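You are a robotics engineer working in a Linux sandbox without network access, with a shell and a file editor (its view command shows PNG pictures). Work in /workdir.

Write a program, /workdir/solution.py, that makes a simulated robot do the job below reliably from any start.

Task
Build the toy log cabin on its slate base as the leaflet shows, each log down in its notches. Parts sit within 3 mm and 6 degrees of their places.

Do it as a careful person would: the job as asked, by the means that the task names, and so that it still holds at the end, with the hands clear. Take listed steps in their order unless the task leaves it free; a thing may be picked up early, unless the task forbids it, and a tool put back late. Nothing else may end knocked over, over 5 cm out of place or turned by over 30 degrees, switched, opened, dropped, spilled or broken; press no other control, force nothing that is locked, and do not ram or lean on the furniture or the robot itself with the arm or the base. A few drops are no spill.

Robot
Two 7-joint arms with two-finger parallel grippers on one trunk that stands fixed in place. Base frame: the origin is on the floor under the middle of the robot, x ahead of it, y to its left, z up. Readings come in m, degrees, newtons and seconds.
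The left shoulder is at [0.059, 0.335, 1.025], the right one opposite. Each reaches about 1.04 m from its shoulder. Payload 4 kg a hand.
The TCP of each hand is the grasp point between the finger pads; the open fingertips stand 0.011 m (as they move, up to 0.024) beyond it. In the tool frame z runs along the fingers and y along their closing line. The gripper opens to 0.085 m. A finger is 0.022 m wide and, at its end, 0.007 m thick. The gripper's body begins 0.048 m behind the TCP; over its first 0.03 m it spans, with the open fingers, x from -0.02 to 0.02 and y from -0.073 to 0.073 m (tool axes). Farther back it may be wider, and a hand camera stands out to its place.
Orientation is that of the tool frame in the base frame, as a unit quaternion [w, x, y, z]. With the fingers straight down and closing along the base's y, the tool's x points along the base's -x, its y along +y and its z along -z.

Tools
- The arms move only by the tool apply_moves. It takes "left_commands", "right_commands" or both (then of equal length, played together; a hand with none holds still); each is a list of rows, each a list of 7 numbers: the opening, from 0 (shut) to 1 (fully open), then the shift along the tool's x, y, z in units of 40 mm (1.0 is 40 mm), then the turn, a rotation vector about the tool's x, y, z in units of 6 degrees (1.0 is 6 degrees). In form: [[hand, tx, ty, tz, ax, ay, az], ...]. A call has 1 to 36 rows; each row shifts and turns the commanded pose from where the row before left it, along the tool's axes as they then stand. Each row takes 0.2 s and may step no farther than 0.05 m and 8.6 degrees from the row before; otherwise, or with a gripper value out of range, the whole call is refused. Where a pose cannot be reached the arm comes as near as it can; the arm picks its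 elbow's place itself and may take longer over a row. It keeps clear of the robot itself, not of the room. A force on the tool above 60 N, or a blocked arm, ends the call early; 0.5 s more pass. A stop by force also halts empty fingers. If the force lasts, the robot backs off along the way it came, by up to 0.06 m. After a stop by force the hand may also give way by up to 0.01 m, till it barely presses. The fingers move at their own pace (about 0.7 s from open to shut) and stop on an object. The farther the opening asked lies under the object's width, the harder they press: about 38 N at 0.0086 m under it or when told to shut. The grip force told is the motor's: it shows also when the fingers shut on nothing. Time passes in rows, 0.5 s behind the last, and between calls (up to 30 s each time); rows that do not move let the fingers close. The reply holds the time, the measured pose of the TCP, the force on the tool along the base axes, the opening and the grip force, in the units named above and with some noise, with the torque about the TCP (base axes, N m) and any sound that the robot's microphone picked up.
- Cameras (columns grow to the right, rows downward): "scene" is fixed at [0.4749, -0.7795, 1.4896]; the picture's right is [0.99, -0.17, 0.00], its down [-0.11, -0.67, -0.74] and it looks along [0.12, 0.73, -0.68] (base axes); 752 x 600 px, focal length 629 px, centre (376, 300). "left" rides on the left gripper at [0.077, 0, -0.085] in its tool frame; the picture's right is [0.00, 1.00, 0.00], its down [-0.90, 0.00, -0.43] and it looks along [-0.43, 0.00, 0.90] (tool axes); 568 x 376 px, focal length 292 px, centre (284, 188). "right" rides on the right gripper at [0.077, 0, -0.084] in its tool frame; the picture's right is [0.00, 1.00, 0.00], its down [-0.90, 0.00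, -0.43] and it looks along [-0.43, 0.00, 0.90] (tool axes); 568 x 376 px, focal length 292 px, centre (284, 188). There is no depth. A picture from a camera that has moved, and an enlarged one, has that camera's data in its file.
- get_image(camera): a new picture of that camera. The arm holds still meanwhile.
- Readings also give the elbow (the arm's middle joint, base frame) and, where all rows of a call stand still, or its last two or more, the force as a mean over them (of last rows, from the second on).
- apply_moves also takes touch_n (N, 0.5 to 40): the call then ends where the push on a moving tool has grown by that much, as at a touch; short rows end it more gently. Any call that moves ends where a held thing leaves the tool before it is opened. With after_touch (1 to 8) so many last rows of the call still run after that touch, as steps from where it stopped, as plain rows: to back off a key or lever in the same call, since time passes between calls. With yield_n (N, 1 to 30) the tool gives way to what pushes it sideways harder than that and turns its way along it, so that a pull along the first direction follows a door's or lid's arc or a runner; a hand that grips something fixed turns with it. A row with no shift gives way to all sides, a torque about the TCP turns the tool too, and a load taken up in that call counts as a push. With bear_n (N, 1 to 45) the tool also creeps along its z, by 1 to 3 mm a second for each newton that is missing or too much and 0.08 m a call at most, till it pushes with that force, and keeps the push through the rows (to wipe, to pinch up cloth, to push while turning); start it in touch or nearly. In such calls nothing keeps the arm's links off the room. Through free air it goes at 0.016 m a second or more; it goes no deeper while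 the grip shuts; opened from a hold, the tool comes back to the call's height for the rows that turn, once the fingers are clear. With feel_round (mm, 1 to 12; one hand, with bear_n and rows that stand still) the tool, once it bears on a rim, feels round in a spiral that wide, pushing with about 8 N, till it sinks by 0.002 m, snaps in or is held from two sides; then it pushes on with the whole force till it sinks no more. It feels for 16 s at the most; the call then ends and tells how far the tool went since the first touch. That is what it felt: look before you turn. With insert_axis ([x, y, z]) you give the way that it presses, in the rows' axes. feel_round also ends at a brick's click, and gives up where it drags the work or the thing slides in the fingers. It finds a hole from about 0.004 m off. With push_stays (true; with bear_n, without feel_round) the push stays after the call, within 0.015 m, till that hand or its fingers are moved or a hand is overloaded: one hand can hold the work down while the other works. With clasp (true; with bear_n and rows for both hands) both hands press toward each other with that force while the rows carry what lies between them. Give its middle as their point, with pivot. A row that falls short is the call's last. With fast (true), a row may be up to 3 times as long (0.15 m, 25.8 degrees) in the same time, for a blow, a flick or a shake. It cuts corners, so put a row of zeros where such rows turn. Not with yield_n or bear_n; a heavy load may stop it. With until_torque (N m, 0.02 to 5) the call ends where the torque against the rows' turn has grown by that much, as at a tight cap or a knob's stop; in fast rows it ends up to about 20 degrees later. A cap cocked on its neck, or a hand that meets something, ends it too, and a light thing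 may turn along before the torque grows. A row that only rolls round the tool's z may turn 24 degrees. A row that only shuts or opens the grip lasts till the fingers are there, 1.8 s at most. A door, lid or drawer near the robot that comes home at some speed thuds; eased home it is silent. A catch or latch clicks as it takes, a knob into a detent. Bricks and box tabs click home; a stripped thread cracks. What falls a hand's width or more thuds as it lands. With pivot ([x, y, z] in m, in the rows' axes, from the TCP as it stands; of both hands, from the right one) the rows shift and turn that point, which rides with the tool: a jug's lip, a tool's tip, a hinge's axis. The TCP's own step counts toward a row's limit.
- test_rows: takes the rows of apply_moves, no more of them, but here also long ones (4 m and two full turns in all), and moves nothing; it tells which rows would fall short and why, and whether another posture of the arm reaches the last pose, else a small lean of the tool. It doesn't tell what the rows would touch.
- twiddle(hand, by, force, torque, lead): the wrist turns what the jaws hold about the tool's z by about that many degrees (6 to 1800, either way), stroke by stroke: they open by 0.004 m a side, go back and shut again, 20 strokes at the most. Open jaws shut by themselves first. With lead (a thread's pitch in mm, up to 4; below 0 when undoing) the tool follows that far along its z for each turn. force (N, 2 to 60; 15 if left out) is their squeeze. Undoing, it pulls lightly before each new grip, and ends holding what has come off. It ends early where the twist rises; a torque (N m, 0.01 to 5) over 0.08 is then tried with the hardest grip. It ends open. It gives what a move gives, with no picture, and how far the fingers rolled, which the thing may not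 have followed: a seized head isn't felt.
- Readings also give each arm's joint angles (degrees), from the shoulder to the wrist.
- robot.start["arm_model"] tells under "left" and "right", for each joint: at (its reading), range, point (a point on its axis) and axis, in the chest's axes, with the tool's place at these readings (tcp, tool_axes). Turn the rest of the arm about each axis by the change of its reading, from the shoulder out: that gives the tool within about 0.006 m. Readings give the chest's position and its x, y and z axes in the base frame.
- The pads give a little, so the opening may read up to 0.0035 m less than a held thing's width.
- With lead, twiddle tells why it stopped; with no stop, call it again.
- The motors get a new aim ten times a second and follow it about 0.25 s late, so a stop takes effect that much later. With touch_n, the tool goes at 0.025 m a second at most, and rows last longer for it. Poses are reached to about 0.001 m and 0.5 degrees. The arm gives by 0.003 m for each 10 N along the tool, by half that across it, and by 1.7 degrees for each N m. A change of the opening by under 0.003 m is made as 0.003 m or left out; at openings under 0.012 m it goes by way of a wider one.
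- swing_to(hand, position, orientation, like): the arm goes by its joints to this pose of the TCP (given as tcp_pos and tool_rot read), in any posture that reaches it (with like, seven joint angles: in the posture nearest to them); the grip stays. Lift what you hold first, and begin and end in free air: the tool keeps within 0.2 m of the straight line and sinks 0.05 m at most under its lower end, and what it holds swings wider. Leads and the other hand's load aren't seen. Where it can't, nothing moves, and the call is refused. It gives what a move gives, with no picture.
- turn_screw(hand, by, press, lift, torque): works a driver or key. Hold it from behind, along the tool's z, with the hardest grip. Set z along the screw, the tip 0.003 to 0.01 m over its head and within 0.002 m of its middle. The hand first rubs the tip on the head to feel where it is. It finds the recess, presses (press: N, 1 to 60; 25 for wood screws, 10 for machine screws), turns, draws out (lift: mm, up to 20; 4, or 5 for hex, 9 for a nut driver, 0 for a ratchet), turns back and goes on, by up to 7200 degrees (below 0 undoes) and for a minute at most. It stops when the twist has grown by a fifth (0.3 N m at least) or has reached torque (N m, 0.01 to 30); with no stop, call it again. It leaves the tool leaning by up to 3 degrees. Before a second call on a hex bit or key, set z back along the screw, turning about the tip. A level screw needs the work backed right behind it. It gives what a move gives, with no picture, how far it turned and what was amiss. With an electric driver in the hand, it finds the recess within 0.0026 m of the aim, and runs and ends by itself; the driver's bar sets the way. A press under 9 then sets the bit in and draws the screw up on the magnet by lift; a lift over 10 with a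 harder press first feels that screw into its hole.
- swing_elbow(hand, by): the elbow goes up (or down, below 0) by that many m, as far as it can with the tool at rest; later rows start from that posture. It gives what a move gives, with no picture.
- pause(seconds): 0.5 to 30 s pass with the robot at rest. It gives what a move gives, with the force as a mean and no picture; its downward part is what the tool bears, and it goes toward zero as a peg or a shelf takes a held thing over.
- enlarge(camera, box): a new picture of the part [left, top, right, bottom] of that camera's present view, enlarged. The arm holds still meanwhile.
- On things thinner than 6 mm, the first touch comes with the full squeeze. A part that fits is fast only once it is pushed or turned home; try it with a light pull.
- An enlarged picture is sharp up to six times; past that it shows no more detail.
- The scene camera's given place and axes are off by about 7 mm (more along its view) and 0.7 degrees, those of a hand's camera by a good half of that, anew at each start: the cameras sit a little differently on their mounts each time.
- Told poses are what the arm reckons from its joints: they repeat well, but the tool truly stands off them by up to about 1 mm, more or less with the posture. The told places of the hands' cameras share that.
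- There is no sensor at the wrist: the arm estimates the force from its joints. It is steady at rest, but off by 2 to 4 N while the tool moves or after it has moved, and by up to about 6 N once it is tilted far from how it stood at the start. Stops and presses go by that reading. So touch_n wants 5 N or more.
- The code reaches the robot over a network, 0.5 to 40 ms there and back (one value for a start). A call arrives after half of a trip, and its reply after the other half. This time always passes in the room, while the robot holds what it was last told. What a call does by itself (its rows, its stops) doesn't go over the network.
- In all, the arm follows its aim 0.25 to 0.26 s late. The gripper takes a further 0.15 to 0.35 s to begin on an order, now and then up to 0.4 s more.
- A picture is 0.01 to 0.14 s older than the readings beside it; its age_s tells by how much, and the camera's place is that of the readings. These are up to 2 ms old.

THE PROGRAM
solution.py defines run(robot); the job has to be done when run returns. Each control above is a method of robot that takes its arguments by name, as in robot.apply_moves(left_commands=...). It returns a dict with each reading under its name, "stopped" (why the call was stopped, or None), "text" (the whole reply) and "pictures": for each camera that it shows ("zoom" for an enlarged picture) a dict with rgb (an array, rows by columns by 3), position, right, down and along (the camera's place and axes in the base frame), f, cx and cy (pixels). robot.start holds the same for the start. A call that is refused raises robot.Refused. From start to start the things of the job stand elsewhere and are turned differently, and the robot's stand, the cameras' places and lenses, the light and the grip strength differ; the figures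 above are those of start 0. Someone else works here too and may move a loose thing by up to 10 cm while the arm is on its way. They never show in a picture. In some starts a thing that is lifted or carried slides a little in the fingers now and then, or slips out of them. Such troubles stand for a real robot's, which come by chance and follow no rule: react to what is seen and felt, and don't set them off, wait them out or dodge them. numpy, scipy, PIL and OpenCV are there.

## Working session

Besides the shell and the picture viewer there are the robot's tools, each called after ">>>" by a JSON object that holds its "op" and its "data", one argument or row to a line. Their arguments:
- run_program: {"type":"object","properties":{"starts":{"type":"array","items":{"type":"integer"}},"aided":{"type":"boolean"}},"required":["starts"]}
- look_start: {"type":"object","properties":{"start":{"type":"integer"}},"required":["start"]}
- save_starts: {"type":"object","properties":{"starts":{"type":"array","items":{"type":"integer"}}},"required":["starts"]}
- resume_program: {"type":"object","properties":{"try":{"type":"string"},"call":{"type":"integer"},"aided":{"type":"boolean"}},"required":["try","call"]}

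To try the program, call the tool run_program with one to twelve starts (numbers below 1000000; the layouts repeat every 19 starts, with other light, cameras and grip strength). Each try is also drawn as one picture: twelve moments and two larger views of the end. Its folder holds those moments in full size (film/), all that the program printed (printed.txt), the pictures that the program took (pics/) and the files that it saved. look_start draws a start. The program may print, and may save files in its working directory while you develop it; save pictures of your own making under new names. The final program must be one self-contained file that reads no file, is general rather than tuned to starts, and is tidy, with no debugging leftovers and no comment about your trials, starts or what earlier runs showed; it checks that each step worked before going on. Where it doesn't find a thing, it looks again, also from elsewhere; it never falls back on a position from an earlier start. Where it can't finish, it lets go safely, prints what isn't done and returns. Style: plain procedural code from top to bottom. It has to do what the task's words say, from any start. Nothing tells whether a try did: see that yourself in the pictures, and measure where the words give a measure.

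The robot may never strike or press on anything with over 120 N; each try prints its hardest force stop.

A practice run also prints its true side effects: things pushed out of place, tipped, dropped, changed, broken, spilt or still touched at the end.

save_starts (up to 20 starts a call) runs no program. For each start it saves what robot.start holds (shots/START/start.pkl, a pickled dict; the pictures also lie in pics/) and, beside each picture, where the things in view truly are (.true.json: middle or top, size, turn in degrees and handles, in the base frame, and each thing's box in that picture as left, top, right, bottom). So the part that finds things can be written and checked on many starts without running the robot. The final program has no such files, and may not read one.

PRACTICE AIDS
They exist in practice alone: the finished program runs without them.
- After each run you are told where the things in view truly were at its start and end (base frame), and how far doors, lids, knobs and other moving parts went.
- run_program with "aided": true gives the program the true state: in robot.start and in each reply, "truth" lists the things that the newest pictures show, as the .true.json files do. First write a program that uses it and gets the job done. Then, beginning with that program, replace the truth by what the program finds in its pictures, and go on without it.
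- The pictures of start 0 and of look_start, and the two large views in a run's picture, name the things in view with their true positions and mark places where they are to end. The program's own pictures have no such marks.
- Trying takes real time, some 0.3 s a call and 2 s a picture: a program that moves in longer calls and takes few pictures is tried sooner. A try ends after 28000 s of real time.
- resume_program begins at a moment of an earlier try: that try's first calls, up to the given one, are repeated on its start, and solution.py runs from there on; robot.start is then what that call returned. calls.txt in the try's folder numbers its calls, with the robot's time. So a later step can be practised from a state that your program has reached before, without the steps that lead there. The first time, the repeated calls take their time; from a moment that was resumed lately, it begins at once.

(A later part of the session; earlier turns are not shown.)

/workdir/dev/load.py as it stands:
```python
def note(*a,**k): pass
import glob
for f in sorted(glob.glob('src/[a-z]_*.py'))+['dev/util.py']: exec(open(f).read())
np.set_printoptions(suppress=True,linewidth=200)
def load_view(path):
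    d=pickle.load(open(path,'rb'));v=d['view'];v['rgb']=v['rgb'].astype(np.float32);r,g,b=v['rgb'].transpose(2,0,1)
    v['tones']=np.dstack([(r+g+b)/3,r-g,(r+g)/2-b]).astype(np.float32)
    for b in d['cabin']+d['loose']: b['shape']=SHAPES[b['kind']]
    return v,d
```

>>> {"op": "run_program", "data": {
  "starts": [1,2,4,5,6,7,8,9,10,11,12,13],
  "aided": true
}}

```text
start 1: the program ran to its end; ended at 949 s after 519 calls; force stops 0; side effects: none; picture: runs/014_start1/film.png
truly, at the start (base frame, m): slate base middle [0.718, 0.01, 0.754], turned -99.0 degrees; long log middle [0.775, 0.437, 0.752], turned -19.0 degrees; stub log middle [0.554, 0.183, 0.752], turned -94.0 degrees; stub log middle [0.561, 0.077, 0.752], turned -110.0 degrees; short log middle [0.541, 0.363, 0.752], turned -95.0 degrees; short log middle [0.607, 0.339, 0.752], turned -87.0 degrees; long log middle [0.838, 0.351, 0.752], turned -1.0 degrees; stub log middle [0.54, -0.02, 0.752], turned -86.0 degrees; stub log middle [0.529, -0.151, 0.752], turned -97.0 degrees; short log middle [0.536, -0.307, 0.752], turned -89.0 degrees; short log middle [0.599, -0.246, 0.752], turned -90.0 degrees; long log middle [0.75, 0.298, 0.752], turned -5.0 degrees; long log middle [0.754, 0.246, 0.752], turned 0.0 degrees; gable middle [0.737, -0.171, 0.768], turned -5.0 degrees; gable middle [0.727, -0.232, 0.768], turned 0.0 degrees; chimney middle [0.612, -0.394, 0.811], turned -17.0 degrees
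truly, at the end (base frame, m): slate base middle [0.718, 0.01, 0.754], turned -99.0 degrees; long log middle [0.762, 0.019, 0.816], turned -99.0 degrees; stub log middle [0.684, 0.097, 0.792], turned -99.0 degrees; stub log middle [0.685, 0.096, 0.768], turned -99.0 degrees; short log middle [0.728, 0.09, 0.804], turned -9.0 degrees; short log middle [0.729, 0.089, 0.78], turned -9.0 degrees; long log middle [0.673, 0.033, 0.816], turned -99.0 degrees; stub log middle [0.666, -0.033, 0.768], turned -99.0 degrees; short log middle [0.708, -0.038, 0.804], turned -9.0 degrees; short log middle [0.709, -0.039, 0.78], turned -9.0 degrees; long log middle [0.763, 0.018, 0.792], turned -99.0 degrees; long log middle [0.764, 0.018, 0.768], turned -99.0 degrees; gable middle [0.726, 0.09, 0.844], turned -9.0 degrees; gable middle [0.706, -0.039, 0.844], turned -9.0 degrees; chimney middle [0.705, -0.077, 0.827], turned -99.0 degrees; roof panel middle [0.659, -0.179, 0.748], turned -8.0 degrees
Not done: ['back roof', 'front roof']

start 2: the program ran to its end; ended at 963 s after 525 calls; force stops 0; side effects: none; picture: runs/014_start2/film.png
truly, at the start (base frame, m): slate base middle [0.709, 0.046, 0.754], turned -96.0 degrees; long log middle [0.812, 0.434, 0.752], turned 0.0 degrees; stub log middle [0.539, 0.178, 0.752], turned -83.0 degrees; stub log middle [0.533, 0.081, 0.752], turned -94.0 degrees; short log middle [0.557, 0.318, 0.752], turned -88.0 degrees; short log middle [0.61, 0.308, 0.752], turned -93.0 degrees; long log middle [0.79, 0.353, 0.752], turned 12.0 degrees; stub log middle [0.552, -0.001, 0.752], turned -81.0 degrees; stub log middle [0.545, -0.093, 0.752], turned -82.0 degrees; short log middle [0.529, -0.254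, 0.752], turned -86.0 degrees; short log middle [0.614, -0.253, 0.752], turned -96.0 degrees; long log middle [0.756, 0.276, 0.752], turned 4.0 degrees; long log middle [0.759, 0.22, 0.752], turned -1.0 degrees; gable middle [0.791, -0.13, 0.768], turned -6.0 degrees; gable middle [0.769, -0.227, 0.768], turned 3.0 degrees; chimney middle [0.564, -0.446, 0.811], turned 9.0 degrees
truly, at the end (base frame, m): slate base middle [0.709, 0.046, 0.754], turned -96.0 degrees; long log middle [0.663, 0.067, 0.816], turned 84.0 degrees; stub log middle [0.672, 0.131, 0.768], turned -96.0 degrees; stub log middle [0.671, 0.132, 0.792], turned -96.0 degrees; short log middle [0.717, 0.127, 0.78], turned -6.0 degrees; short log middle [0.715, 0.127, 0.804], turned -6.0 degrees; long log middle [0.752, 0.057, 0.816], turned -96.0 degrees; short log middle [0.703, -0.003, 0.78], turned 174.0 degrees; long log middle [0.754, 0.058, 0.792], turned -96.0 degrees; long log middle [0.755, 0.057, 0.768], turned -96.0 degrees; gable middle [0.713, 0.126, 0.844], turned -6.0 degrees; chimney middle [0.701, -0.04, 0.827], turned -97.0 degrees; roof panel middle [0.721, -0.151, 0.748], turned -6.0 degrees; roof panel middle [0.746, 0.059, 0.861], turned -96.0 degrees
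Not done: ['back roof', 'front roof']

start 4: the program ran to its end; ended at 625 s after 335 calls; force stops 0; side effects: none; picture: runs/014_start4/film.png
truly, at the start (base frame, m): slate base middle [0.703, 0.054, 0.754], turned -95.0 degrees; long log middle [0.849, 0.444, 0.752], turned 12.0 degrees; stub log middle [0.543, 0.164, 0.752], turned -79.0 degrees; stub log middle [0.537, 0.075, 0.752], turned -66.0 degrees; short log middle [0.528, 0.342, 0.752], turned -91.0 degrees; short log middle [0.589, 0.316, 0.752], turned -97.0 degrees; long log middle [0.743, 0.339, 0.752], turned 1.0 degrees; stub log middle [0.528, -0.038, 0.752], turned -81.0 degrees; stub log middle [0.557, -0.123, 0.752], turned -106.0 degrees; short log middle [0.564, -0.288, 0.752], turned -92.0 degrees; short log middle [0.615, -0.265, 0.752], turned -91.0 degrees; long log middle [0.774, 0.281, 0.752], turned 1.0 degrees; long log middle [0.769, 0.228, 0.752], turned 2.0 degrees; gable middle [0.728, -0.155, 0.768], turned 1.0 degrees; gable middle [0.753, -0.226, 0.768], turned -2.0 degrees; chimney middle [0.595, -0.423, 0.811], turned -3.0 degrees
truly, at the end (base frame, m): slate base middle [0.703, 0.054, 0.754], turned -95.0 degrees; long log middle [0.661, 0.074, 0.816], turned 86.0 degrees; stub log middle [0.666, 0.138, 0.768], turned -95.0 degrees; stub log middle [0.666, 0.139, 0.792], turned -95.0 degrees; short log middle [0.71, 0.135, 0.804], turned -5.0 degrees; short log middle [0.711, 0.135, 0.78], turned 175.0 degrees; long log middle [0.75, 0.066, 0.816], turned -94.0 degrees; stub log middle [0.656, 0.009, 0.792], turned -95.0 degrees; stub log middle [0.655, 0.009, 0.768], turned -95.0 degrees; short log middle [0.701, 0.005, 0.804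], turned -5.0 degrees; short log middle [0.701, 0.005, 0.78], turned -5.0 degrees; long log middle [0.75, 0.066, 0.792], turned -95.0 degrees; long log middle [0.75, 0.066, 0.768], turned -95.0 degrees; gable middle [0.711, 0.135, 0.844], turned -6.0 degrees; gable middle [0.702, 0.005, 0.844], turned -6.0 degrees; chimney middle [0.697, -0.034, 0.827], turned -95.0 degrees
Not done: []

start 5: the program ran to its end; ended at 650 s after 375 calls; force stops 0; side effects: none; picture: runs/014_start5/film.png
truly, at the start (base frame, m): slate base middle [0.71, 0.056, 0.754], turned -93.0 degrees; long log middle [0.861, 0.434, 0.752], turned 18.0 degrees; stub log middle [0.542, 0.169, 0.752], turned -100.0 degrees; stub log middle [0.57, 0.084, 0.752], turned -84.0 degrees; short log middle [0.559, 0.343, 0.752], turned -97.0 degrees; short log middle [0.618, 0.296, 0.752], turned -89.0 degrees; long log middle [0.77, 0.337, 0.752], turned 3.0 degrees; stub log middle [0.555, -0.019, 0.752], turned -98.0 degrees; stub log middle [0.557, -0.118, 0.752], turned -92.0 degrees; short log middle [0.537, -0.245, 0.752], turned -97.0 degrees; short log middle [0.603, -0.256, 0.752], turned -98.0 degrees; long log middle [0.768, 0.275, 0.752], turned -4.0 degrees; long log middle [0.765, 0.224, 0.752], turned -1.0 degrees; gable middle [0.835, -0.138, 0.768], turned 5.0 degrees; gable middle [0.731, -0.204, 0.768], turned 0.0 degrees; chimney middle [0.547, -0.406, 0.811], turned -8.0 degrees
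truly, at the end (base frame, m): slate base middle [0.71, 0.056, 0.754], turned -93.0 degrees; long log middle [0.861, 0.434, 0.752], turned 18.0 degrees; stub log middle [0.542, 0.169, 0.752], turned -100.0 degrees; stub log middle [0.668, 0.138, 0.768], turned -93.0 degrees; short log middle [0.559, 0.343, 0.752], turned -97.0 degrees; short log middle [0.712, 0.137, 0.78], turned -3.0 degrees; long log middle [0.77, 0.339, 0.752], turned 2.0 degrees; stub log middle [0.662, 0.008, 0.768], turned -92.0 degrees; stub log middle [0.557, -0.118, 0.752], turned -92.0 degrees; short log middle [0.537, -0.245, 0.752], turned -97.0 degrees; short log middle [0.707, 0.007, 0.78], turned 177.0 degrees; long log middle [0.691, 0.449, 0.753], turned -137.0 degrees; long log middle [0.755, 0.069, 0.768], turned -93.0 degrees; gable middle [0.835, -0.138, 0.768], turned 5.0 degrees; gable middle [0.731, -0.204, 0.768], turned 0.0 degrees; chimney middle [0.547, -0.406, 0.811], turned -8.0 degrees
Not done: ['upper back long log', 'upper left stub log', 'upper right stub log', 'upper left short log', 'upper right short log', 'top back long log', 'top front long log', 'left gable', 'right gable', 'stone chimney', 'back roof', 'front roof']

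start 6: the program ran to its end; ended at 541 s after 297 calls; force stops 0; side effects: none; picture: runs/014_start6/film.png
truly, at the start (base frame, m): slate base middle [0.717, 0.035, 0.754], turned -101.0 degrees; long log middle [0.734, 0.455, 0.752], turned -4.0 degrees; stub log middle [0.559, 0.196, 0.752], turned -76.0 degrees; stub log middle [0.539, 0.069, 0.752], turned -86.0 degrees; short log middle [0.557, 0.338, 0.752], turned -87.0 degrees; short log middle [0.629, 0.311, 0.752], turned -84.0 degrees; long log middle [0.807, 0.339, 0.752], turned -2.0 degrees; stub log middle [0.551, -0.018, 0.752], turned -66.0 degrees; stub log middle [0.551, -0.118, 0.752], turned -82.0 degrees; short log middle [0.55, -0.258, 0.752], turned -79.0 degrees; short log middle [0.615, -0.265, 0.752], turned -91.0 degrees; long log middle [0.785, 0.281, 0.752], turned -2.0 degrees; long log middle [0.78, 0.227, 0.752], turned -3.0 degrees; gable middle [0.717, -0.154, 0.768], turned 3.0 degrees; gable middle [0.754, -0.202, 0.768], turned 1.0 degrees; chimney middle [0.576, -0.39, 0.811], turned 4.0 degrees
truly, at the end (base frame, m): slate base middle [0.717, 0.035, 0.754], turned -101.0 degrees; long log middle [0.674, 0.06, 0.816], turned 78.0 degrees; short log middle [0.732, 0.114, 0.804], turned -11.0 degrees; short log middle [0.732, 0.114, 0.78], turned -11.0 degrees; long log middle [0.763, 0.042, 0.816], turned -101.0 degrees; stub log middle [0.662, -0.004, 0.768], turned -101.0 degrees; stub log middle [0.662, -0.004, 0.792], turned -102.0 degrees; short log middle [0.707, -0.013, 0.78], turned -11.0 degrees; short log middle [0.706, -0.013, 0.804], turned -12.0 degrees; long log middle [0.764, 0.041, 0.792], turned -102.0 degrees; long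 log middle [0.764, 0.041, 0.768], turned -101.0 degrees; gable middle [0.731, 0.115, 0.844], turned -12.0 degrees; gable middle [0.705, -0.012, 0.844], turned -12.0 degrees; chimney middle [0.7, -0.049, 0.827], turned -101.0 degrees; roof panel middle [0.679, 0.06, 0.861], turned -102.0 degrees; roof panel middle [0.757, 0.043, 0.861], turned -102.0 degrees
Not done: []

start 7: the program ran to its end; ended at 610 s after 328 calls; force stops 0; side effects: none; picture: runs/014_start7/film.png
truly, at the start (base frame, m): slate base middle [0.763, 0.029, 0.754], turned -71.0 degrees; long log middle [0.773, 0.439, 0.752], turned -8.0 degrees; stub log middle [0.553, 0.173, 0.752], turned -88.0 degrees; stub log middle [0.587, 0.073, 0.752], turned -104.0 degrees; short log middle [0.547, 0.377, 0.752], turned -83.0 degrees; short log middle [0.621, 0.375, 0.752], turned -90.0 degrees; long log middle [0.782, 0.37, 0.752], turned 7.0 degrees; stub log middle [0.551, -0.03, 0.752], turned -107.0 degrees; stub log middle [0.585, -0.13, 0.752], turned -61.0 degrees; short log middle [0.561, -0.267, 0.752], turned -86.0 degrees; short log middle [0.615, -0.275, 0.752], turned -89.0 degrees; long log middle [0.771, 0.29, 0.752], turned -6.0 degrees; long log middle [0.771, 0.223, 0.752], turned -3.0 degrees; gable middle [0.755, -0.164, 0.768], turned -8.0 degrees; gable middle [0.731, -0.228, 0.768], turned -4.0 degrees; chimney middle [0.572, -0.411, 0.811], turned 16.0 degrees
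truly, at the end (base frame, m): slate base middle [0.763, 0.029, 0.754], turned -71.0 degrees; long log middle [0.716, 0.028, 0.816], turned -70.0 degrees; stub log middle [0.694, 0.09, 0.792], turned -70.0 degrees; stub log middle [0.694, 0.09, 0.768], turned -70.0 degrees; short log middle [0.736, 0.104, 0.804], turned -160.0 degrees; short log middle [0.737, 0.105, 0.78], turned -160.0 degrees; long log middle [0.801, 0.058, 0.816], turned -70.0 degrees; short log middle [0.781, -0.018, 0.804], turned -160.0 degrees; short log middle [0.78, -0.017, 0.78], turned -160.0 degrees; long log middle [0.801, 0.059, 0.792], turned -70.0 degrees; long log middle [0.8, 0.059, 0.768], turned -70.0 degrees; gable middle [0.737, 0.105, 0.844], turned 20.0 degrees; gable middle [0.78, -0.017, 0.844], turned 20.0 degrees; chimney middle [0.792, -0.053, 0.827], turned -71.0 degrees; roof panel middle [0.721, 0.03, 0.86], turned -70.0 degrees; roof panel middle [0.796, 0.057, 0.861], turned -70.0 degrees
Not done: []

start 8: the program ran to its end; ended at 755 s after 400 calls; force stops 0; side effects: none; picture: runs/014_start8/film.png
truly, at the start (base frame, m): slate base middle [0.721, 0.052, 0.754], turned -96.0 degrees; long log middle [0.75, 0.452, 0.752], turned -16.0 degrees; stub log middle [0.552, 0.182, 0.752], turned -100.0 degrees; stub log middle [0.563, 0.062, 0.752], turned -74.0 degrees; short log middle [0.548, 0.316, 0.752], turned -92.0 degrees; short log middle [0.609, 0.308, 0.752], turned -91.0 degrees; long log middle [0.844, 0.355, 0.752], turned -8.0 degrees; stub log middle [0.572, -0.032, 0.752], turned -97.0 degrees; stub log middle [0.542, -0.114, 0.752], turned -96.0 degrees; short log middle [0.564, -0.261, 0.752], turned -87.0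 degrees; short log middle [0.615, -0.265, 0.752], turned -91.0 degrees; long log middle [0.78, 0.294, 0.752], turned -1.0 degrees; long log middle [0.743, 0.223, 0.752], turned 0.0 degrees; gable middle [0.763, -0.147, 0.768], turned 11.0 degrees; gable middle [0.728, -0.218, 0.768], turned 7.0 degrees; chimney middle [0.57, -0.424, 0.811], turned 18.0 degrees
truly, at the end (base frame, m): slate base middle [0.721, 0.052, 0.754], turned -96.0 degrees; long log middle [0.78, 0.274, 0.752], turned -6.0 degrees; stub log middle [0.685, 0.136, 0.768], turned -96.0 degrees; stub log middle [0.671, 0.007, 0.768], turned -96.0 degrees; short log middle [0.731, 0.129, 0.804], turned -6.0 degrees; short log middle [0.73, 0.13, 0.78], turned -6.0 degrees; long log middle [0.78, 0.27, 0.775], turned -5.0 degrees; stub log middle [0.686, 0.135, 0.792], turned -96.0 degrees; stub log middle [0.672, 0.006, 0.792], turned -96.0 degrees; short log middle [0.717, 0.001, 0.804], turned -6.0 degrees; short log middle [0.716, 0.001, 0.78], turned -6.0 degrees; long log middle [0.769, 0.06, 0.792], turned -96.0 degrees; long log middle [0.768, 0.062, 0.768], turned -96.0 degrees; gable middle [0.763, -0.147, 0.768], turned 11.0 degrees; gable middle [0.728, -0.218, 0.768], turned 7.0 degrees; chimney middle [0.57, -0.424, 0.811], turned 18.0 degrees
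Not done: ['top back long log', 'top front long log', 'left gable', 'right gable', 'stone chimney', 'back roof', 'front roof']

start 9: the program ran to its end; ended at 647 s after 344 calls; force stops 0; side effects: none; picture: runs/014_start9/film.png
truly, at the start (base frame, m): slate base middle [0.703, 0.011, 0.754], turned -94.0 degrees; long log middle [0.798, 0.438, 0.752], turned -14.0 degrees; stub log middle [0.529, 0.17, 0.752], turned -92.0 degrees; stub log middle [0.551, 0.06, 0.752], turned -92.0 degrees; short log middle [0.54, 0.314, 0.752], turned -95.0 degrees; short log middle [0.609, 0.263, 0.752], turned -90.0 degrees; long log middle [0.747, 0.362, 0.752], turned -3.0 degrees; stub log middle [0.553, -0.035, 0.752], turned -92.0 degrees; stub log middle [0.562, -0.119, 0.752], turned -91.0 degrees; short log middle [0.535, -0.256, 0.752], turned -96.0 degrees; short log middle [0.616, -0.262, 0.752], turned -82.0 degrees; long log middle [0.785, 0.296, 0.752], turned 5.0 degrees; long log middle [0.759, 0.2, 0.752], turned -5.0 degrees; gable middle [0.753, -0.163, 0.768], turned -2.0 degrees; gable middle [0.737, -0.222, 0.768], turned -4.0 degrees; chimney middle [0.607, -0.409, 0.811], turned 22.0 degrees
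truly, at the end (base frame, m): slate base middle [0.703, 0.011, 0.754], turned -94.0 degrees; long log middle [0.798, 0.438, 0.752], turned -14.0 degrees; stub log middle [0.654, -0.034, 0.768], turned -94.0 degrees; stub log middle [0.664, 0.095, 0.768], turned -95.0 degrees; short log middle [0.708, 0.092, 0.804], turned 176.0 degrees; short log middle [0.708, 0.092, 0.78], turned -4.0 degrees; long log middle [0.747, 0.362, 0.752], turned -3.0 degrees; stub log middle [0.663, 0.096, 0.792], turned -94.0 degrees; stub log middle [0.654, -0.034, 0.792], turned -94.0 degrees; short log middle [0.708, 0.091, 0.827], turned 177.0 degrees; short log middle [0.698, -0.037, 0.78], turned -4.0 degrees; long log middle [0.747, 0.024, 0.792], turned -94.0 degrees; long log middle [0.748, 0.023, 0.768], turned -94.0 degrees; gable middle [0.753, -0.163, 0.768], turned -2.0 degrees; gable middle [0.737, -0.222, 0.768], turned -4.0 degrees; chimney middle [0.607, -0.409, 0.811], turned 22.0 degrees
Not done: ['upper left short log', 'upper right short log', 'top back long log', 'top front long log', 'left gable', 'right gable', 'stone chimney', 'back roof', 'front roof']

start 10: the program ran to its end; ended at 829 s after 463 calls; force stops 0; side effects: none; picture: runs/014_start10/film.png
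truly, at the start (base frame, m): slate base middle [0.723, 0.042, 0.754], turned -74.0 degrees; long log middle [0.84, 0.429, 0.752], turned -14.0 degrees; stub log middle [0.559, 0.17, 0.752], turned -83.0 degrees; stub log middle [0.539, 0.068, 0.752], turned -75.0 degrees; short log middle [0.552, 0.311, 0.752], turned -96.0 degrees; short log middle [0.634, 0.354, 0.752], turned -87.0 degrees; long log middle [0.78, 0.344, 0.752], turned 5.0 degrees; stub log middle [0.549, -0.014, 0.752], turned -89.0 degrees; stub log middle [0.53, -0.116, 0.752], turned -100.0 degrees; short log middle [0.557, -0.257, 0.752], turned -84.0 degrees; short log middle [0.617, -0.299, 0.752], turned -90.0 degrees; long log middle [0.767, 0.284, 0.752], turned -1.0 degrees; long log middle [0.765, 0.224, 0.752], turned -1.0 degrees; gable middle [0.753, -0.169, 0.768], turned 4.0 degrees; gable middle [0.763, -0.226, 0.768], turned -1.0 degrees; chimney middle [0.552, -0.426, 0.811], turned 8.0 degrees
truly, at the end (base frame, m): slate base middle [0.723, 0.042, 0.754], turned -74.0 degrees; long log middle [0.677, 0.048, 0.816], turned -74.0 degrees; stub log middle [0.658, 0.108, 0.768], turned -74.0 degrees; stub log middle [0.659, 0.109, 0.792], turned -74.0 degrees; short log middle [0.702, 0.12, 0.78], turned -164.0 degrees; short log middle [0.703, 0.122, 0.804], turned -164.0 degrees; long log middle [0.764, 0.072, 0.816], turned -74.0 degrees; stub log middle [0.694, -0.016, 0.792], turned -74.0 degrees; stub log middle [0.693, -0.018, 0.768], turned -74.0 degrees; short log middle [0.738, -0.003, 0.804], turned -164.0 degrees; short log middle [0.737, -0.005, 0.78], turned -164.0 degrees; long log middle [0.763, 0.071, 0.792], turned -74.0 degrees; long log middle [0.762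, 0.069, 0.768], turned -74.0 degrees; gable middle [0.703, 0.123, 0.844], turned 15.0 degrees; gable middle [0.74, -0.001, 0.844], turned 16.0 degrees; chimney middle [0.769, -0.099, 0.778], turned 106.0 degrees
Not done: ['back roof', 'front roof']

start 11: the program ran to its end; ended at 950 s after 506 calls; force stops 0; side effects: none; picture: runs/014_start11/film.png
truly, at the start (base frame, m): slate base middle [0.748, 0.04, 0.754], turned -85.0 degrees; long log middle [0.756, 0.422, 0.752], turned -11.0 degrees; stub log middle [0.527, 0.185, 0.752], turned -88.0 degrees; stub log middle [0.532, 0.063, 0.752], turned -97.0 degrees; short log middle [0.551, 0.377, 0.752], turned -99.0 degrees; short log middle [0.612, 0.332, 0.752], turned -92.0 degrees; long log middle [0.754, 0.346, 0.752], turned -4.0 degrees; stub log middle [0.533, -0.026, 0.752], turned -95.0 degrees; stub log middle [0.53, -0.132, 0.752], turned -93.0 degrees; short log middle [0.551, -0.264, 0.752], turned -104.0 degrees; short log middle [0.616, -0.262, 0.752], turned -93.0 degrees; long log middle [0.757, 0.283, 0.752], turned -2.0 degrees; long log middle [0.752, 0.227, 0.752], turned 6.0 degrees; gable middle [0.755, -0.158, 0.768], turned 5.0 degrees; gable middle [0.735, -0.235, 0.768], turned 0.0 degrees; chimney middle [0.585, -0.399, 0.811], turned 30.0 degrees
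truly, at the end (base frame, m): slate base middle [0.748, 0.04, 0.754], turned -85.0 degrees; long log middle [0.699, 0.048, 0.816], turned -85.0 degrees; stub log middle [0.695, 0.115, 0.768], turned -85.0 degrees; stub log middle [0.694, 0.114, 0.792], turned -85.0 degrees; short log middle [0.738, 0.118, 0.804], turned -175.0 degrees; short log middle [0.739, 0.119, 0.78], turned -175.0 degrees; long log middle [0.788, 0.057, 0.816], turned -85.0 degrees; stub log middle [0.707, -0.014, 0.768], turned -85.0 degrees; stub log middle [0.706, -0.015, 0.792], turned -85.0 degrees; short log middle [0.751, -0.01, 0.78], turned -175.0 degrees; short log middle [0.75, -0.011, 0.804], turned 5.0 degrees; long log middle [0.789, 0.058, 0.792], turned -85.0 degrees; long log middle [0.791, 0.059, 0.768], turned -85.0 degrees; gable middle [0.736, 0.116, 0.844], turned 5.0 degrees; gable middle [0.748, -0.012, 0.844], turned 5.0 degrees; chimney middle [0.757, -0.048, 0.827], turned -84.0 degrees
Not done: ['back roof', 'front roof']

start 12: the program ran to its end; ended at 592 s after 327 calls; force stops 0; side effects: none; picture: runs/014_start12/film.png
truly, at the start (base frame, m): slate base middle [0.758, 0.036, 0.754], turned -106.0 degrees; long log middle [0.765, 0.401, 0.752], turned -5.0 degrees; stub log middle [0.545, 0.175, 0.752], turned -111.0 degrees; stub log middle [0.563, 0.076, 0.752], turned -105.0 degrees; short log middle [0.568, 0.341, 0.752], turned -91.0 degrees; short log middle [0.615, 0.347, 0.752], turned -89.0 degrees; long log middle [0.765, 0.348, 0.752], turned 2.0 degrees; stub log middle [0.547, -0.013, 0.752], turned -71.0 degrees; stub log middle [0.54, -0.113, 0.752], turned -91.0 degrees; short log middle [0.542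, -0.263, 0.752], turned -85.0 degrees; short log middle [0.614, -0.304, 0.752], turned -85.0 degrees; long log middle [0.751, 0.271, 0.752], turned 0.0 degrees; long log middle [0.749, 0.221, 0.752], turned 3.0 degrees; gable middle [0.735, -0.174, 0.768], turned -2.0 degrees; gable middle [0.773, -0.236, 0.768], turned -1.0 degrees; chimney middle [0.608, -0.439, 0.811], turned -9.0 degrees
truly, at the end (base frame, m): slate base middle [0.758, 0.036, 0.754], turned -106.0 degrees; long log middle [0.719, 0.062, 0.816], turned 75.0 degrees; stub log middle [0.736, 0.125, 0.792], turned -105.0 degrees; stub log middle [0.736, 0.125, 0.768], turned -106.0 degrees; short log middle [0.779, 0.113, 0.804], turned -15.0 degrees; short log middle [0.78, 0.113, 0.78], turned -16.0 degrees; long log middle [0.806, 0.039, 0.816], turned 75.0 degrees; stub log middle [0.701, 0.0, 0.768], turned -106.0 degrees; stub log middle [0.702, -0.001, 0.792], turned -105.0 degrees; short log middle [0.745, -0.012, 0.804], turned -15.0 degrees; short log middle [0.745, -0.012, 0.78], turned -16.0 degrees; long log middle [0.806, 0.039, 0.792], turned 75.0 degrees; long log middle [0.805, 0.038, 0.768], turned -106.0 degrees; gable middle [0.78, 0.113, 0.844], turned -15.0 degrees; gable middle [0.746, -0.011, 0.844], turned -15.0 degrees; chimney middle [0.734, -0.049, 0.827], turned -106.0 degrees
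Not done: ['back roof', 'front roof']

start 13: the program ran to its end; ended at 933 s after 524 calls; force stops 0; side effects: none; picture: runs/014_start13/film.png
truly, at the start (base frame, m): slate base middle [0.701, 0.048, 0.754], turned -94.0 degrees; long log middle [0.853, 0.428, 0.752], turned 4.0 degrees; stub log middle [0.54, 0.161, 0.752], turned -82.0 degrees; stub log middle [0.532, 0.072, 0.752], turned -95.0 degrees; short log middle [0.546, 0.326, 0.752], turned -101.0 degrees; short log middle [0.616, 0.358, 0.752], turned -94.0 degrees; long log middle [0.79, 0.34, 0.752], turned -2.0 degrees; stub log middle [0.567, -0.018, 0.752], turned -94.0 degrees; stub log middle [0.56, -0.167, 0.752], turned -90.0 degrees; short log middle [0.53, -0.31, 0.752], turned -88.0 degrees; short log middle [0.62, -0.253, 0.752], turned -85.0 degrees; long log middle [0.762, 0.279, 0.752], turned 4.0 degrees; long log middle [0.777, 0.22, 0.752], turned -2.0 degrees; gable middle [0.776, -0.151, 0.768], turned 3.0 degrees; gable middle [0.775, -0.229, 0.768], turned 6.0 degrees; chimney middle [0.603, -0.417, 0.811], turned -34.0 degrees
truly, at the end (base frame, m): slate base middle [0.701, 0.048, 0.754], turned -94.0 degrees; long log middle [0.656, 0.066, 0.816], turned -94.0 degrees; stub log middle [0.661, 0.131, 0.768], turned -93.0 degrees; stub log middle [0.66, 0.131, 0.792], turned -94.0 degrees; short log middle [0.706, 0.128, 0.78], turned 176.0 degrees; short log middle [0.706, 0.127, 0.804], turned 176.0 degrees; long log middle [0.747, 0.059, 0.816], turned -94.0 degrees; stub log middle [0.653, 0.002, 0.768], turned -94.0 degrees; stub log middle [0.653, 0.001, 0.792], turned -94.0 degrees; short log middle [0.697, -0.002, 0.804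], turned -4.0 degrees; short log middle [0.697, -0.002, 0.78], turned -4.0 degrees; long log middle [0.746, 0.06, 0.792], turned -94.0 degrees; long log middle [0.747, 0.061, 0.768], turned -93.0 degrees; gable middle [0.706, 0.128, 0.844], turned -4.0 degrees; gable middle [0.697, -0.003, 0.844], turned -4.0 degrees; chimney middle [0.696, -0.04, 0.827], turned -94.0 degrees
Not done: ['front roof']
```

```bash
cd /workdir; cat > dev/brief.sh <<'E'
#!/bin/bash
# brief.sh run: only the unusual notes
python3 - "$@" <<'P'
import sys,re
for run in sys.argv[1:]:
    print('==',run)
    plan='';shown=False;last=None
    for l in open('runs/%s/notes.txt'%run):
        l=l.rstrip(); w=l.split()
        if len(w)<2 or w[1].startswith('~'): continue
        tag=w[1]; odd=False
        if tag=='PLAN':
            name=re.match(r'\s*\d+ PLAN ([a-z ]+)',l).group(1).replace(' left ',' L ',0)
            plan=' '.join(w[:7]); shown=False
            if '[' not in l: odd=True
        if tag in('stopped','LOST','SOUND','blocked','END','AMISS','MOVED','STRAY','FINAL'): odd=True
        if tag=='survey' : odd=int(w[0])>90
        if tag=='pre': odd=float(w[2])<0.75
        if tag=='load':
            g=[float(x) for x in re.search(r'grip \[(.*?)\]',l).group(1).split()]
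            odd=int(w[2])>1 or float(w[3])<0.7 or float(w[4])<0.7 or max(map(abs,g[:3]))>6 or max(map(abs,g[3:]))>5
        if tag=='seat':
            g=[float(x) for x in re.search(r'\[(.*?)\]',l).group(1).split()]
            odd=sum(x*x for x in g[:3])**.5>2
        if tag=='confirm': odd=float(w[2])<0.7
        if odd:
            if not shown and tag!='PLAN' and tag not in('survey','END'): print(plan); shown=True
            print('   ',l[:170])
P
E
chmod +x dev/brief.sh; dev/brief.sh 014_start{1,2,4,5,6,7,8}
```

```text
== 014_start1
514 PLAN back roof right 4.6 [6.
     542 seat back roof [-1.3 -2.7 0.5 0.1 -0.8 0.1]
     568 survey {'roof': 1} 0.7403
     597 survey {'roof': 1} 0.7402
     681 survey {'roof': 1} 0.7407
     709 survey {'roof': 1} 0.7403
     797 survey {'roof': 1} 0.7407
     826 survey {'roof': 1} 0.7404
     912 survey {'roof': 1} 0.7407
     940 survey {'roof': 1} 0.7404
     949 END cpu 90
== 014_start2
151 PLAN lower left short log left
     162 pre 0.19 tool [0.6 1.8 1.0 -0.2 0.1 -0.0] part [-1.8 -4.8 -0.1 -0.0 0.0 0.2] #10
     190 survey {} 0.7399
282 PLAN upper left stub log left
     304 seat upper left stub log [-1.5 -1.3 0.6 0.2 -0.1 0.3]
347 PLAN upper right short log right
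     377 seat upper right short log [-1.6 1.6 0.4 -0.5 0.0 -0.3]
522 PLAN back roof right 12.0 [6.
     550 seat back roof [-0.5 2.7 -0.3 -0.1 0.5 0.5]
     577 survey {'roof': 1} 0.7397
     607 survey {'roof': 1} 0.7399
     692 survey {'roof': 1} 0.7398
     721 survey {'roof': 1} 0.74
     811 survey {'roof': 1} 0.7398
     839 survey {'roof': 1} 0.74
     927 survey {'roof': 1} 0.7396
     955 survey {'roof': 1} 0.7399
     964 END cpu 99
== 014_start4
186 PLAN lower right short log right
     199 blocked 0.012447631236077585
     229 survey {} 0.7398
504 PLAN right gable right 0.8 [6.
     529 seat right gable [1.8 0.8 0.4 -0.1 -0.3 -1.0]
590 PLAN front roof right 1.9 [6.
     618 seat front roof [-0.3 -2.3 -0.3 0.1 0.3 0.7]
     625 END cpu 48
== 014_start5
205 PLAN upper back long log left
     223 stopped stopped in row 11 (left hand): the held thing left the tool; the commanded pose is now the measured one
     223 LOST 0.0 [-99.7 29.6 87.0 -160.3 -62.4 -6.7]
     248 survey {} 0.7394
248 PLAN upper back long log left
     262 pre 0.61 tool [0.2 -0.4 0.7 -0.0 -0.1 -0.0] part [0.2 0.0 0.3 -0.0 -0.0 0.1] #17
     271 load 30 0.65 0.93 tool [1.1 0.1 0.5 -0.0 -0.0 -0.0] grip [-1.3 -0.1 -0.7 -2.4 0.3 -0.0] #18
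     297 load 30 0.64 0.89 tool [2.1 -0.3 0.5 -0.1 -0.1 -0.0] grip [0.2 -0.1 -0.7 -3.2 0.1 -0.1] #19
     321 load 30 0.73 0.88 tool [2.2 -0.1 0.3 -0.1 -0.1 -0.0] grip [-0.1 -0.0 0.1 -3.7 -0.0 -0.0] #20
     385 survey {} 0.7394
385 PLAN upper back long log left
     399 pre 0.62 tool [1.0 0.4 0.7 0.0 -0.0 -0.1] part [0.1 -0.0 -0.1 -0.0 -0.0 0.1] #21
     408 load 30 0.59 0.85 tool [1.9 -0.3 0.3 0.0 -0.1 0.0] grip [-1.2 -0.0 0.2 -2.1 -0.1 0.2] #22
     432 load 30 0.67 0.85 tool [2.1 -0.5 0.5 -0.1 -0.1 0.0] grip [-0.0 -0.1 -1.2 -1.3 0.9 -0.1] #23
     457 load 30 0.63 0.85 tool [2.5 -0.3 0.5 -0.1 -0.2 0.1] grip [-0.0 0.0 0.5 -0.7 1.2 -0.3] #24
     521 survey {} 0.7394
521 PLAN upper back long log left
     538 pre 0.63 tool [1.4 0.0 0.6 -0.0 -0.0 -0.0] part [0.2 0.0 0.0 -0.0 -0.0 -0.0] #25
     547 load 30 0.61 0.84 tool [2.5 -0.2 0.5 -0.1 -0.1 0.1] grip [-1.6 0.3 1.2 1.6 3.4 -0.5] #26
     554 load 30 0.65 0.83 tool [2.0 -0.2 0.3 -0.1 -0.1 0.0] grip [0.6 -0.2 -1.2 -1.5 1.8 -0.3] #27
     578 load 30 0.61 0.79 tool [2.5 -0.4 0.4 -0.2 -0.0 -0.0] grip [0.3 -0.2 -0.9 -2.7 0.7 0.2] #28
     641 survey {} 0.7396
     650 END cpu 66
== 014_start6
     541 END cpu 41
== 014_start7
507 PLAN back roof right 7.2 [6.
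     512 pre 0.26 tool [-6.0 -6.2 0.7 0.1 -0.1 -0.1] part [1.2 -0.3 1.4 0.0 -0.0 -0.3] #46
     539 survey {} 0.7401
     610 END cpu 45
== 014_start8
148 PLAN lower left short log left
     164 load 21 0.76 0.94 tool [-0.1 0.1 0.2 0.1 -0.1 -0.0] grip [0.4 -0.1 -1.6 -1.1 -0.3 0.2] #11
231 PLAN upper left stub log left
     254 seat upper left stub log [1.9 -0.4 0.6 0.2 0.1 -0.1]
282 PLAN upper left short log left
     312 seat upper left short log [-1.2 -1.7 0.2 0.3 -0.2 0.7]
341 PLAN top back long log left
     381 seat top back long log [1.2 -0.9 2.2 -0.0 0.0 1.4]
     410 survey {'long log': 1} 0.7402
     441 survey {'long log': 1} 0.7403
441 PLAN top back long log left
     471 load 1 0.90 0.75 tool [-0.3 0.3 -0.6 0.5 0.3 -0.1] grip [-0.1 1.1 8.0 1.5 0.0 -0.0] #36
     525 survey {'long log': 1} 0.7401
     558 survey {'long log': 1} 0.7404
558 PLAN top back long log left
     584 load 1 0.86 0.69 tool [-0.5 -0.8 -0.3 0.4 0.2 -0.1] grip [-0.1 -0.1 -0.5 -0.1 0.3 0.1] #39
     590 load 1 0.94 0.69 tool [-0.4 -1.4 -0.2 0.2 0.1 -0.1] grip [0.3 0.7 6.2 2.5 0.5 -0.1] #40
     598 load 1 0.85 0.73 tool [-0.5 -1.2 -0.4 0.3 0.1 -0.0] grip [-0.1 1.9 10.8 0.9 1.2 -0.2] #41
     642 survey {'long log': 2} 0.7402
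     676 survey {'long log': 2} 0.7404
     676 PLAN top back long log
     710 survey {'long log': 2} 0.7402
     742 survey {'long log': 2} 0.7404
     755 END cpu 107
```

```bash
cd /workdir && dev/brief.sh 014_start{9,10,11,12,13}
```

```text
== 014_start9
284 PLAN upper left short log left
     313 seat upper left short log [-2.3 1.5 0.1 -0.4 -0.1 0.3]
     338 survey {'short log': 1} 0.7396
     370 survey {'short log': 1} 0.7396
370 PLAN upper left short log right
     404 load 1 0.88 0.95 tool [-1.4 -0.7 -1.4 0.2 0.1 -0.1] grip [0.1 0.3 12.5 -0.2 -1.2 -0.3] #30
     468 survey {'short log': 2} 0.7394
     500 survey {'short log': 2} 0.7395
     500 PLAN upper left short log
     535 survey {'short log': 2} 0.7393
     568 survey {'short log': 2} 0.7395
     568 PLAN upper left short log
     603 survey {'short log': 2} 0.7394
     635 survey {'short log': 2} 0.7395
     647 END cpu 103
== 014_start10
350 PLAN top back long log left
     382 seat top back long log [-1.7 1.2 0.4 0.4 -0.3 0.8]
499 PLAN back roof right 5.7 [6.
     532 seat back roof [-0.3 2.3 1.3 -0.7 -3.5 1.0]
     558 survey {'roof': 1} 0.7407
     587 survey {'roof': 1} 0.7407
     672 survey {'roof': 2} 0.741
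     701 survey {'roof': 2} 0.7407
     701 PLAN back roof
     733 survey {'roof': 2} 0.741
     761 survey {'roof': 2} 0.7408
     761 PLAN back roof
     792 survey {'roof': 2} 0.7408
     820 survey {'roof': 2} 0.7407
     829 END cpu 87
== 014_start11
156 PLAN lower left short log left
     177 load 1 0.80 0.93 tool [0.9 -0.8 -0.1 -0.0 -0.1 -0.1] grip [0.2 -0.0 -3.8 -1.7 -9.4 0.5] #11
241 PLAN upper left stub log left
     264 seat upper left stub log [-2.0 -0.3 0.1 0.0 -0.1 -0.0]
505 PLAN back roof right 14.2 [6.
     540 seat back roof [-2.6 2.1 -1.2 -0.7 -0.2 0.3]
     567 survey {'roof': 1} 0.7394
     596 survey {'roof': 1} 0.7397
     683 survey {'roof': 1} 0.7396
     712 survey {'roof': 1} 0.74
712 PLAN back roof right 6.0 [6.
     753 load 1 0.93 0.61 tool [-1.9 1.4 1.1 0.1 -0.1 -0.2] grip [-0.2 0.1 -0.0 -0.3 0.8 -0.2] #56
     801 survey {'roof': 1} 0.7398
     830 survey {'roof': 1} 0.7401
830 PLAN back roof right 6.0 [6.
     871 load 1 0.94 0.43 tool [3.4 -2.1 -2.0 -0.2 0.3 0.5] grip [-0.1 -0.0 0.1 -0.1 0.7 -0.3] #60
     913 survey {'roof': 1} 0.7397
     941 survey {'roof': 1} 0.7401
     950 END cpu 93
== 014_start12
338 PLAN top back long log left
     368 seat top back long log [-1.9 0.8 0.2 -0.2 0.1 0.8]
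417 PLAN right gable right 0.9 [6.
     446 seat right gable [1.6 1.4 -0.1 -0.1 -0.0 1.0]
     478 PLAN back roof
     504 survey {} 0.7399
     504 PLAN back roof
     532 survey {} 0.74
     532 PLAN back roof
     560 survey {} 0.74
     560 PLAN back roof
     588 survey {} 0.74
     592 END cpu 52
== 014_start13
70 PLAN lower back long log left
      86 pre 0.00 tool [-0.4 -0.1 0.1 -0.0 0.1 0.1] part [-0.6 -1.4 -0.0 0.0 0.0 -1.3] #1
     112 survey {} 0.7405
112 PLAN lower back long log left
     134 stopped stopped in row 4 (left hand): the held thing left the tool; the commanded pose is now the measured one
     134 LOST 0.0 [-139.2 104.4 48.3 -120.9 -113.0 -19.7]
     159 survey {} 0.7405
640 PLAN front roof right 1.9 [6.
     670 seat front roof [1.0 -2.8 0.3 0.6 0.0 -0.1]
     697 survey {'roof': 1} 0.741
     728 survey {'roof': 1} 0.7409
     728 PLAN front roof
     763 survey {'roof': 1} 0.741
     794 survey {'roof': 1} 0.7407
     794 PLAN front roof
     829 survey {'roof': 1} 0.7411
     860 survey {'roof': 1} 0.741
     860 PLAN front roof
     893 survey {'roof': 1} 0.741
     923 survey {'roof': 1} 0.741
     933 END cpu 103
```

```bash
cd /workdir && grep -E '^ 2(0[5-9]|1[0-9]|2[0-3]) ' runs/014_start5/notes.txt | grep -v detect | cut -c1-200; awk '$2>210 && $2<228' runs/014_start5/calls.txt;  grep -E '^ 1(1[2-9]|2[0-9]|3[0-4]) ' runs/014_start13/notes.txt | grep -v detect | cut -c1-200; awk '$2>124 && $2<138' runs/014_start13/calls.txt; ls runs/014_start5/pics | sed -n '1,3p;200,203p'; ls runs/014_start5/pics | wc -l; ls runs/014_start5/film
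python3 - <<'E'
exec(open('dev/load.py').read())
for run,ns in (('014_start5',(16,17)),('014_start13',(1,2,3))):
    for n in ns:
        v,d=load_view('runs/%s/v%03d.pkl'%(run,n))
        print(run,n,[(t['centre'],t['yaw'],t['tilt']) for t in d['truth'] if t['name']=='long log'])
E
```

```text
 205 seat lower right short log [-0.9 -0.7 0.4 -0.2 -0.0 0.5] 
 205 confirm 0.83 #15
 205 ~STATE upper back long log call 98
 205 PLAN upper back long log left 2.1 [6. 6. 6.] [ 0.76  0.27  0.77 10.53  7.25 -4.43] [  0.75   0.07   0.81   7.47 -10.37 -93.19] 
 215 pre 0.92 tool [0.3 -0.6 0.5 0.0 -0.1 0.1] part [0.1 -0.1 -0.5 0.0 -0.0 -0.1] #16
 220 grip 0.0268 [0.0, 0.7, 0.2] [0.3 -0.4 0.1 0.0 -0.1 -0.3] 
 223 stopped stopped in row 11 (left hand): the held thing left the tool; the commanded pose is now the measured one 
 223 LOST 0.0 [-99.7 29.6 87.0 -160.3 -62.4 -6.7] 
99 210.6 s apply_moves
100 214.8 s apply_moves
101 214.8 s get_image
102 216.0 s apply_moves
103 218.2 s apply_moves
104 220.1 s apply_moves
105 222.7 s apply_moves
106 226.0 s apply_moves
107 226.0 s get_image
 112 survey {} 0.7405 
 112 PLAN lower back long log left 2.3 [6.  4.9 6. ] [ 0.82  0.2   0.77 19.98 -0.9  -2.57] [  0.75   0.07   0.79  -1.25 -19.96 -93.6 ] 
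 127 pre 0.88 tool [-0.1 -0.3 -0.0 -0.1 -0.1 -0.1] part [-0.2 0.0 -0.3 -0.0 0.0 -0.1] #2
 132 grip 0.027 [0.8, -1.1, -0.7] [-0.1 0.5 -0.1 -0.1 -0.1 0.1] 
 134 stopped stopped in row 4 (left hand): the held thing left the tool; the commanded pose is now the measured one 
 134 LOST 0.0 [-139.2 104.4 48.3 -120.9 -113.0 -19.7] 
49 127.0 s apply_moves
50 127.0 s get_image
51 128.2 s apply_moves
52 130.4 s apply_moves
53 132.3 s apply_moves
54 133.7 s apply_moves
55 137.2 s apply_moves
56 137.2 s get_image
000_left.json
000_left.png
000_right.json
150
00_0s.png
01_24s.png
02_56s.png
03_97s.png
04_124s.png
05_162s.png
06_201s.png
07_257s.png
08_320s.png
09_421s.png
10_530s.png
11_650s.png
014_start5 16 [([0.861, 0.434, 0.752], 18.0, 0), ([0.77, 0.337, 0.752], 3.0, 0), ([0.768, 0.275, 0.752], -4.0, 0), ([0.755, 0.069, 0.768], -93.0, 0)]
014_start5 17 [([0.861, 0.434, 0.752], 18.0, 0), ([0.77, 0.339, 0.752], 2.0, 0), ([0.805, 0.274, 0.753], -22.0, 44), ([0.755, 0.068, 0.768], -92.0, 0)]
014_start13 1 [([0.853, 0.428, 0.752], 4.0, 0), ([0.79, 0.34, 0.752], -2.0, 0), ([0.762, 0.279, 0.752], 4.0, 0), ([0.83, 0.203, 0.752], -3.0, 0)]
014_start13 2 [([0.853, 0.428, 0.752], 4.0, 0), ([0.79, 0.34, 0.752], -2.0, 0), ([0.762, 0.279, 0.752], 4.0, 0), ([0.83, 0.203, 0.752], -3.0, 0)]
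014_start13 3 [([0.853, 0.428, 0.752], 4.0, 0), ([0.79, 0.34, 0.752], -2.0, 0), ([0.762, 0.279, 0.752], 4.0, 0), ([0.83, 0.199, 0.752], -3.0, 0)]
```

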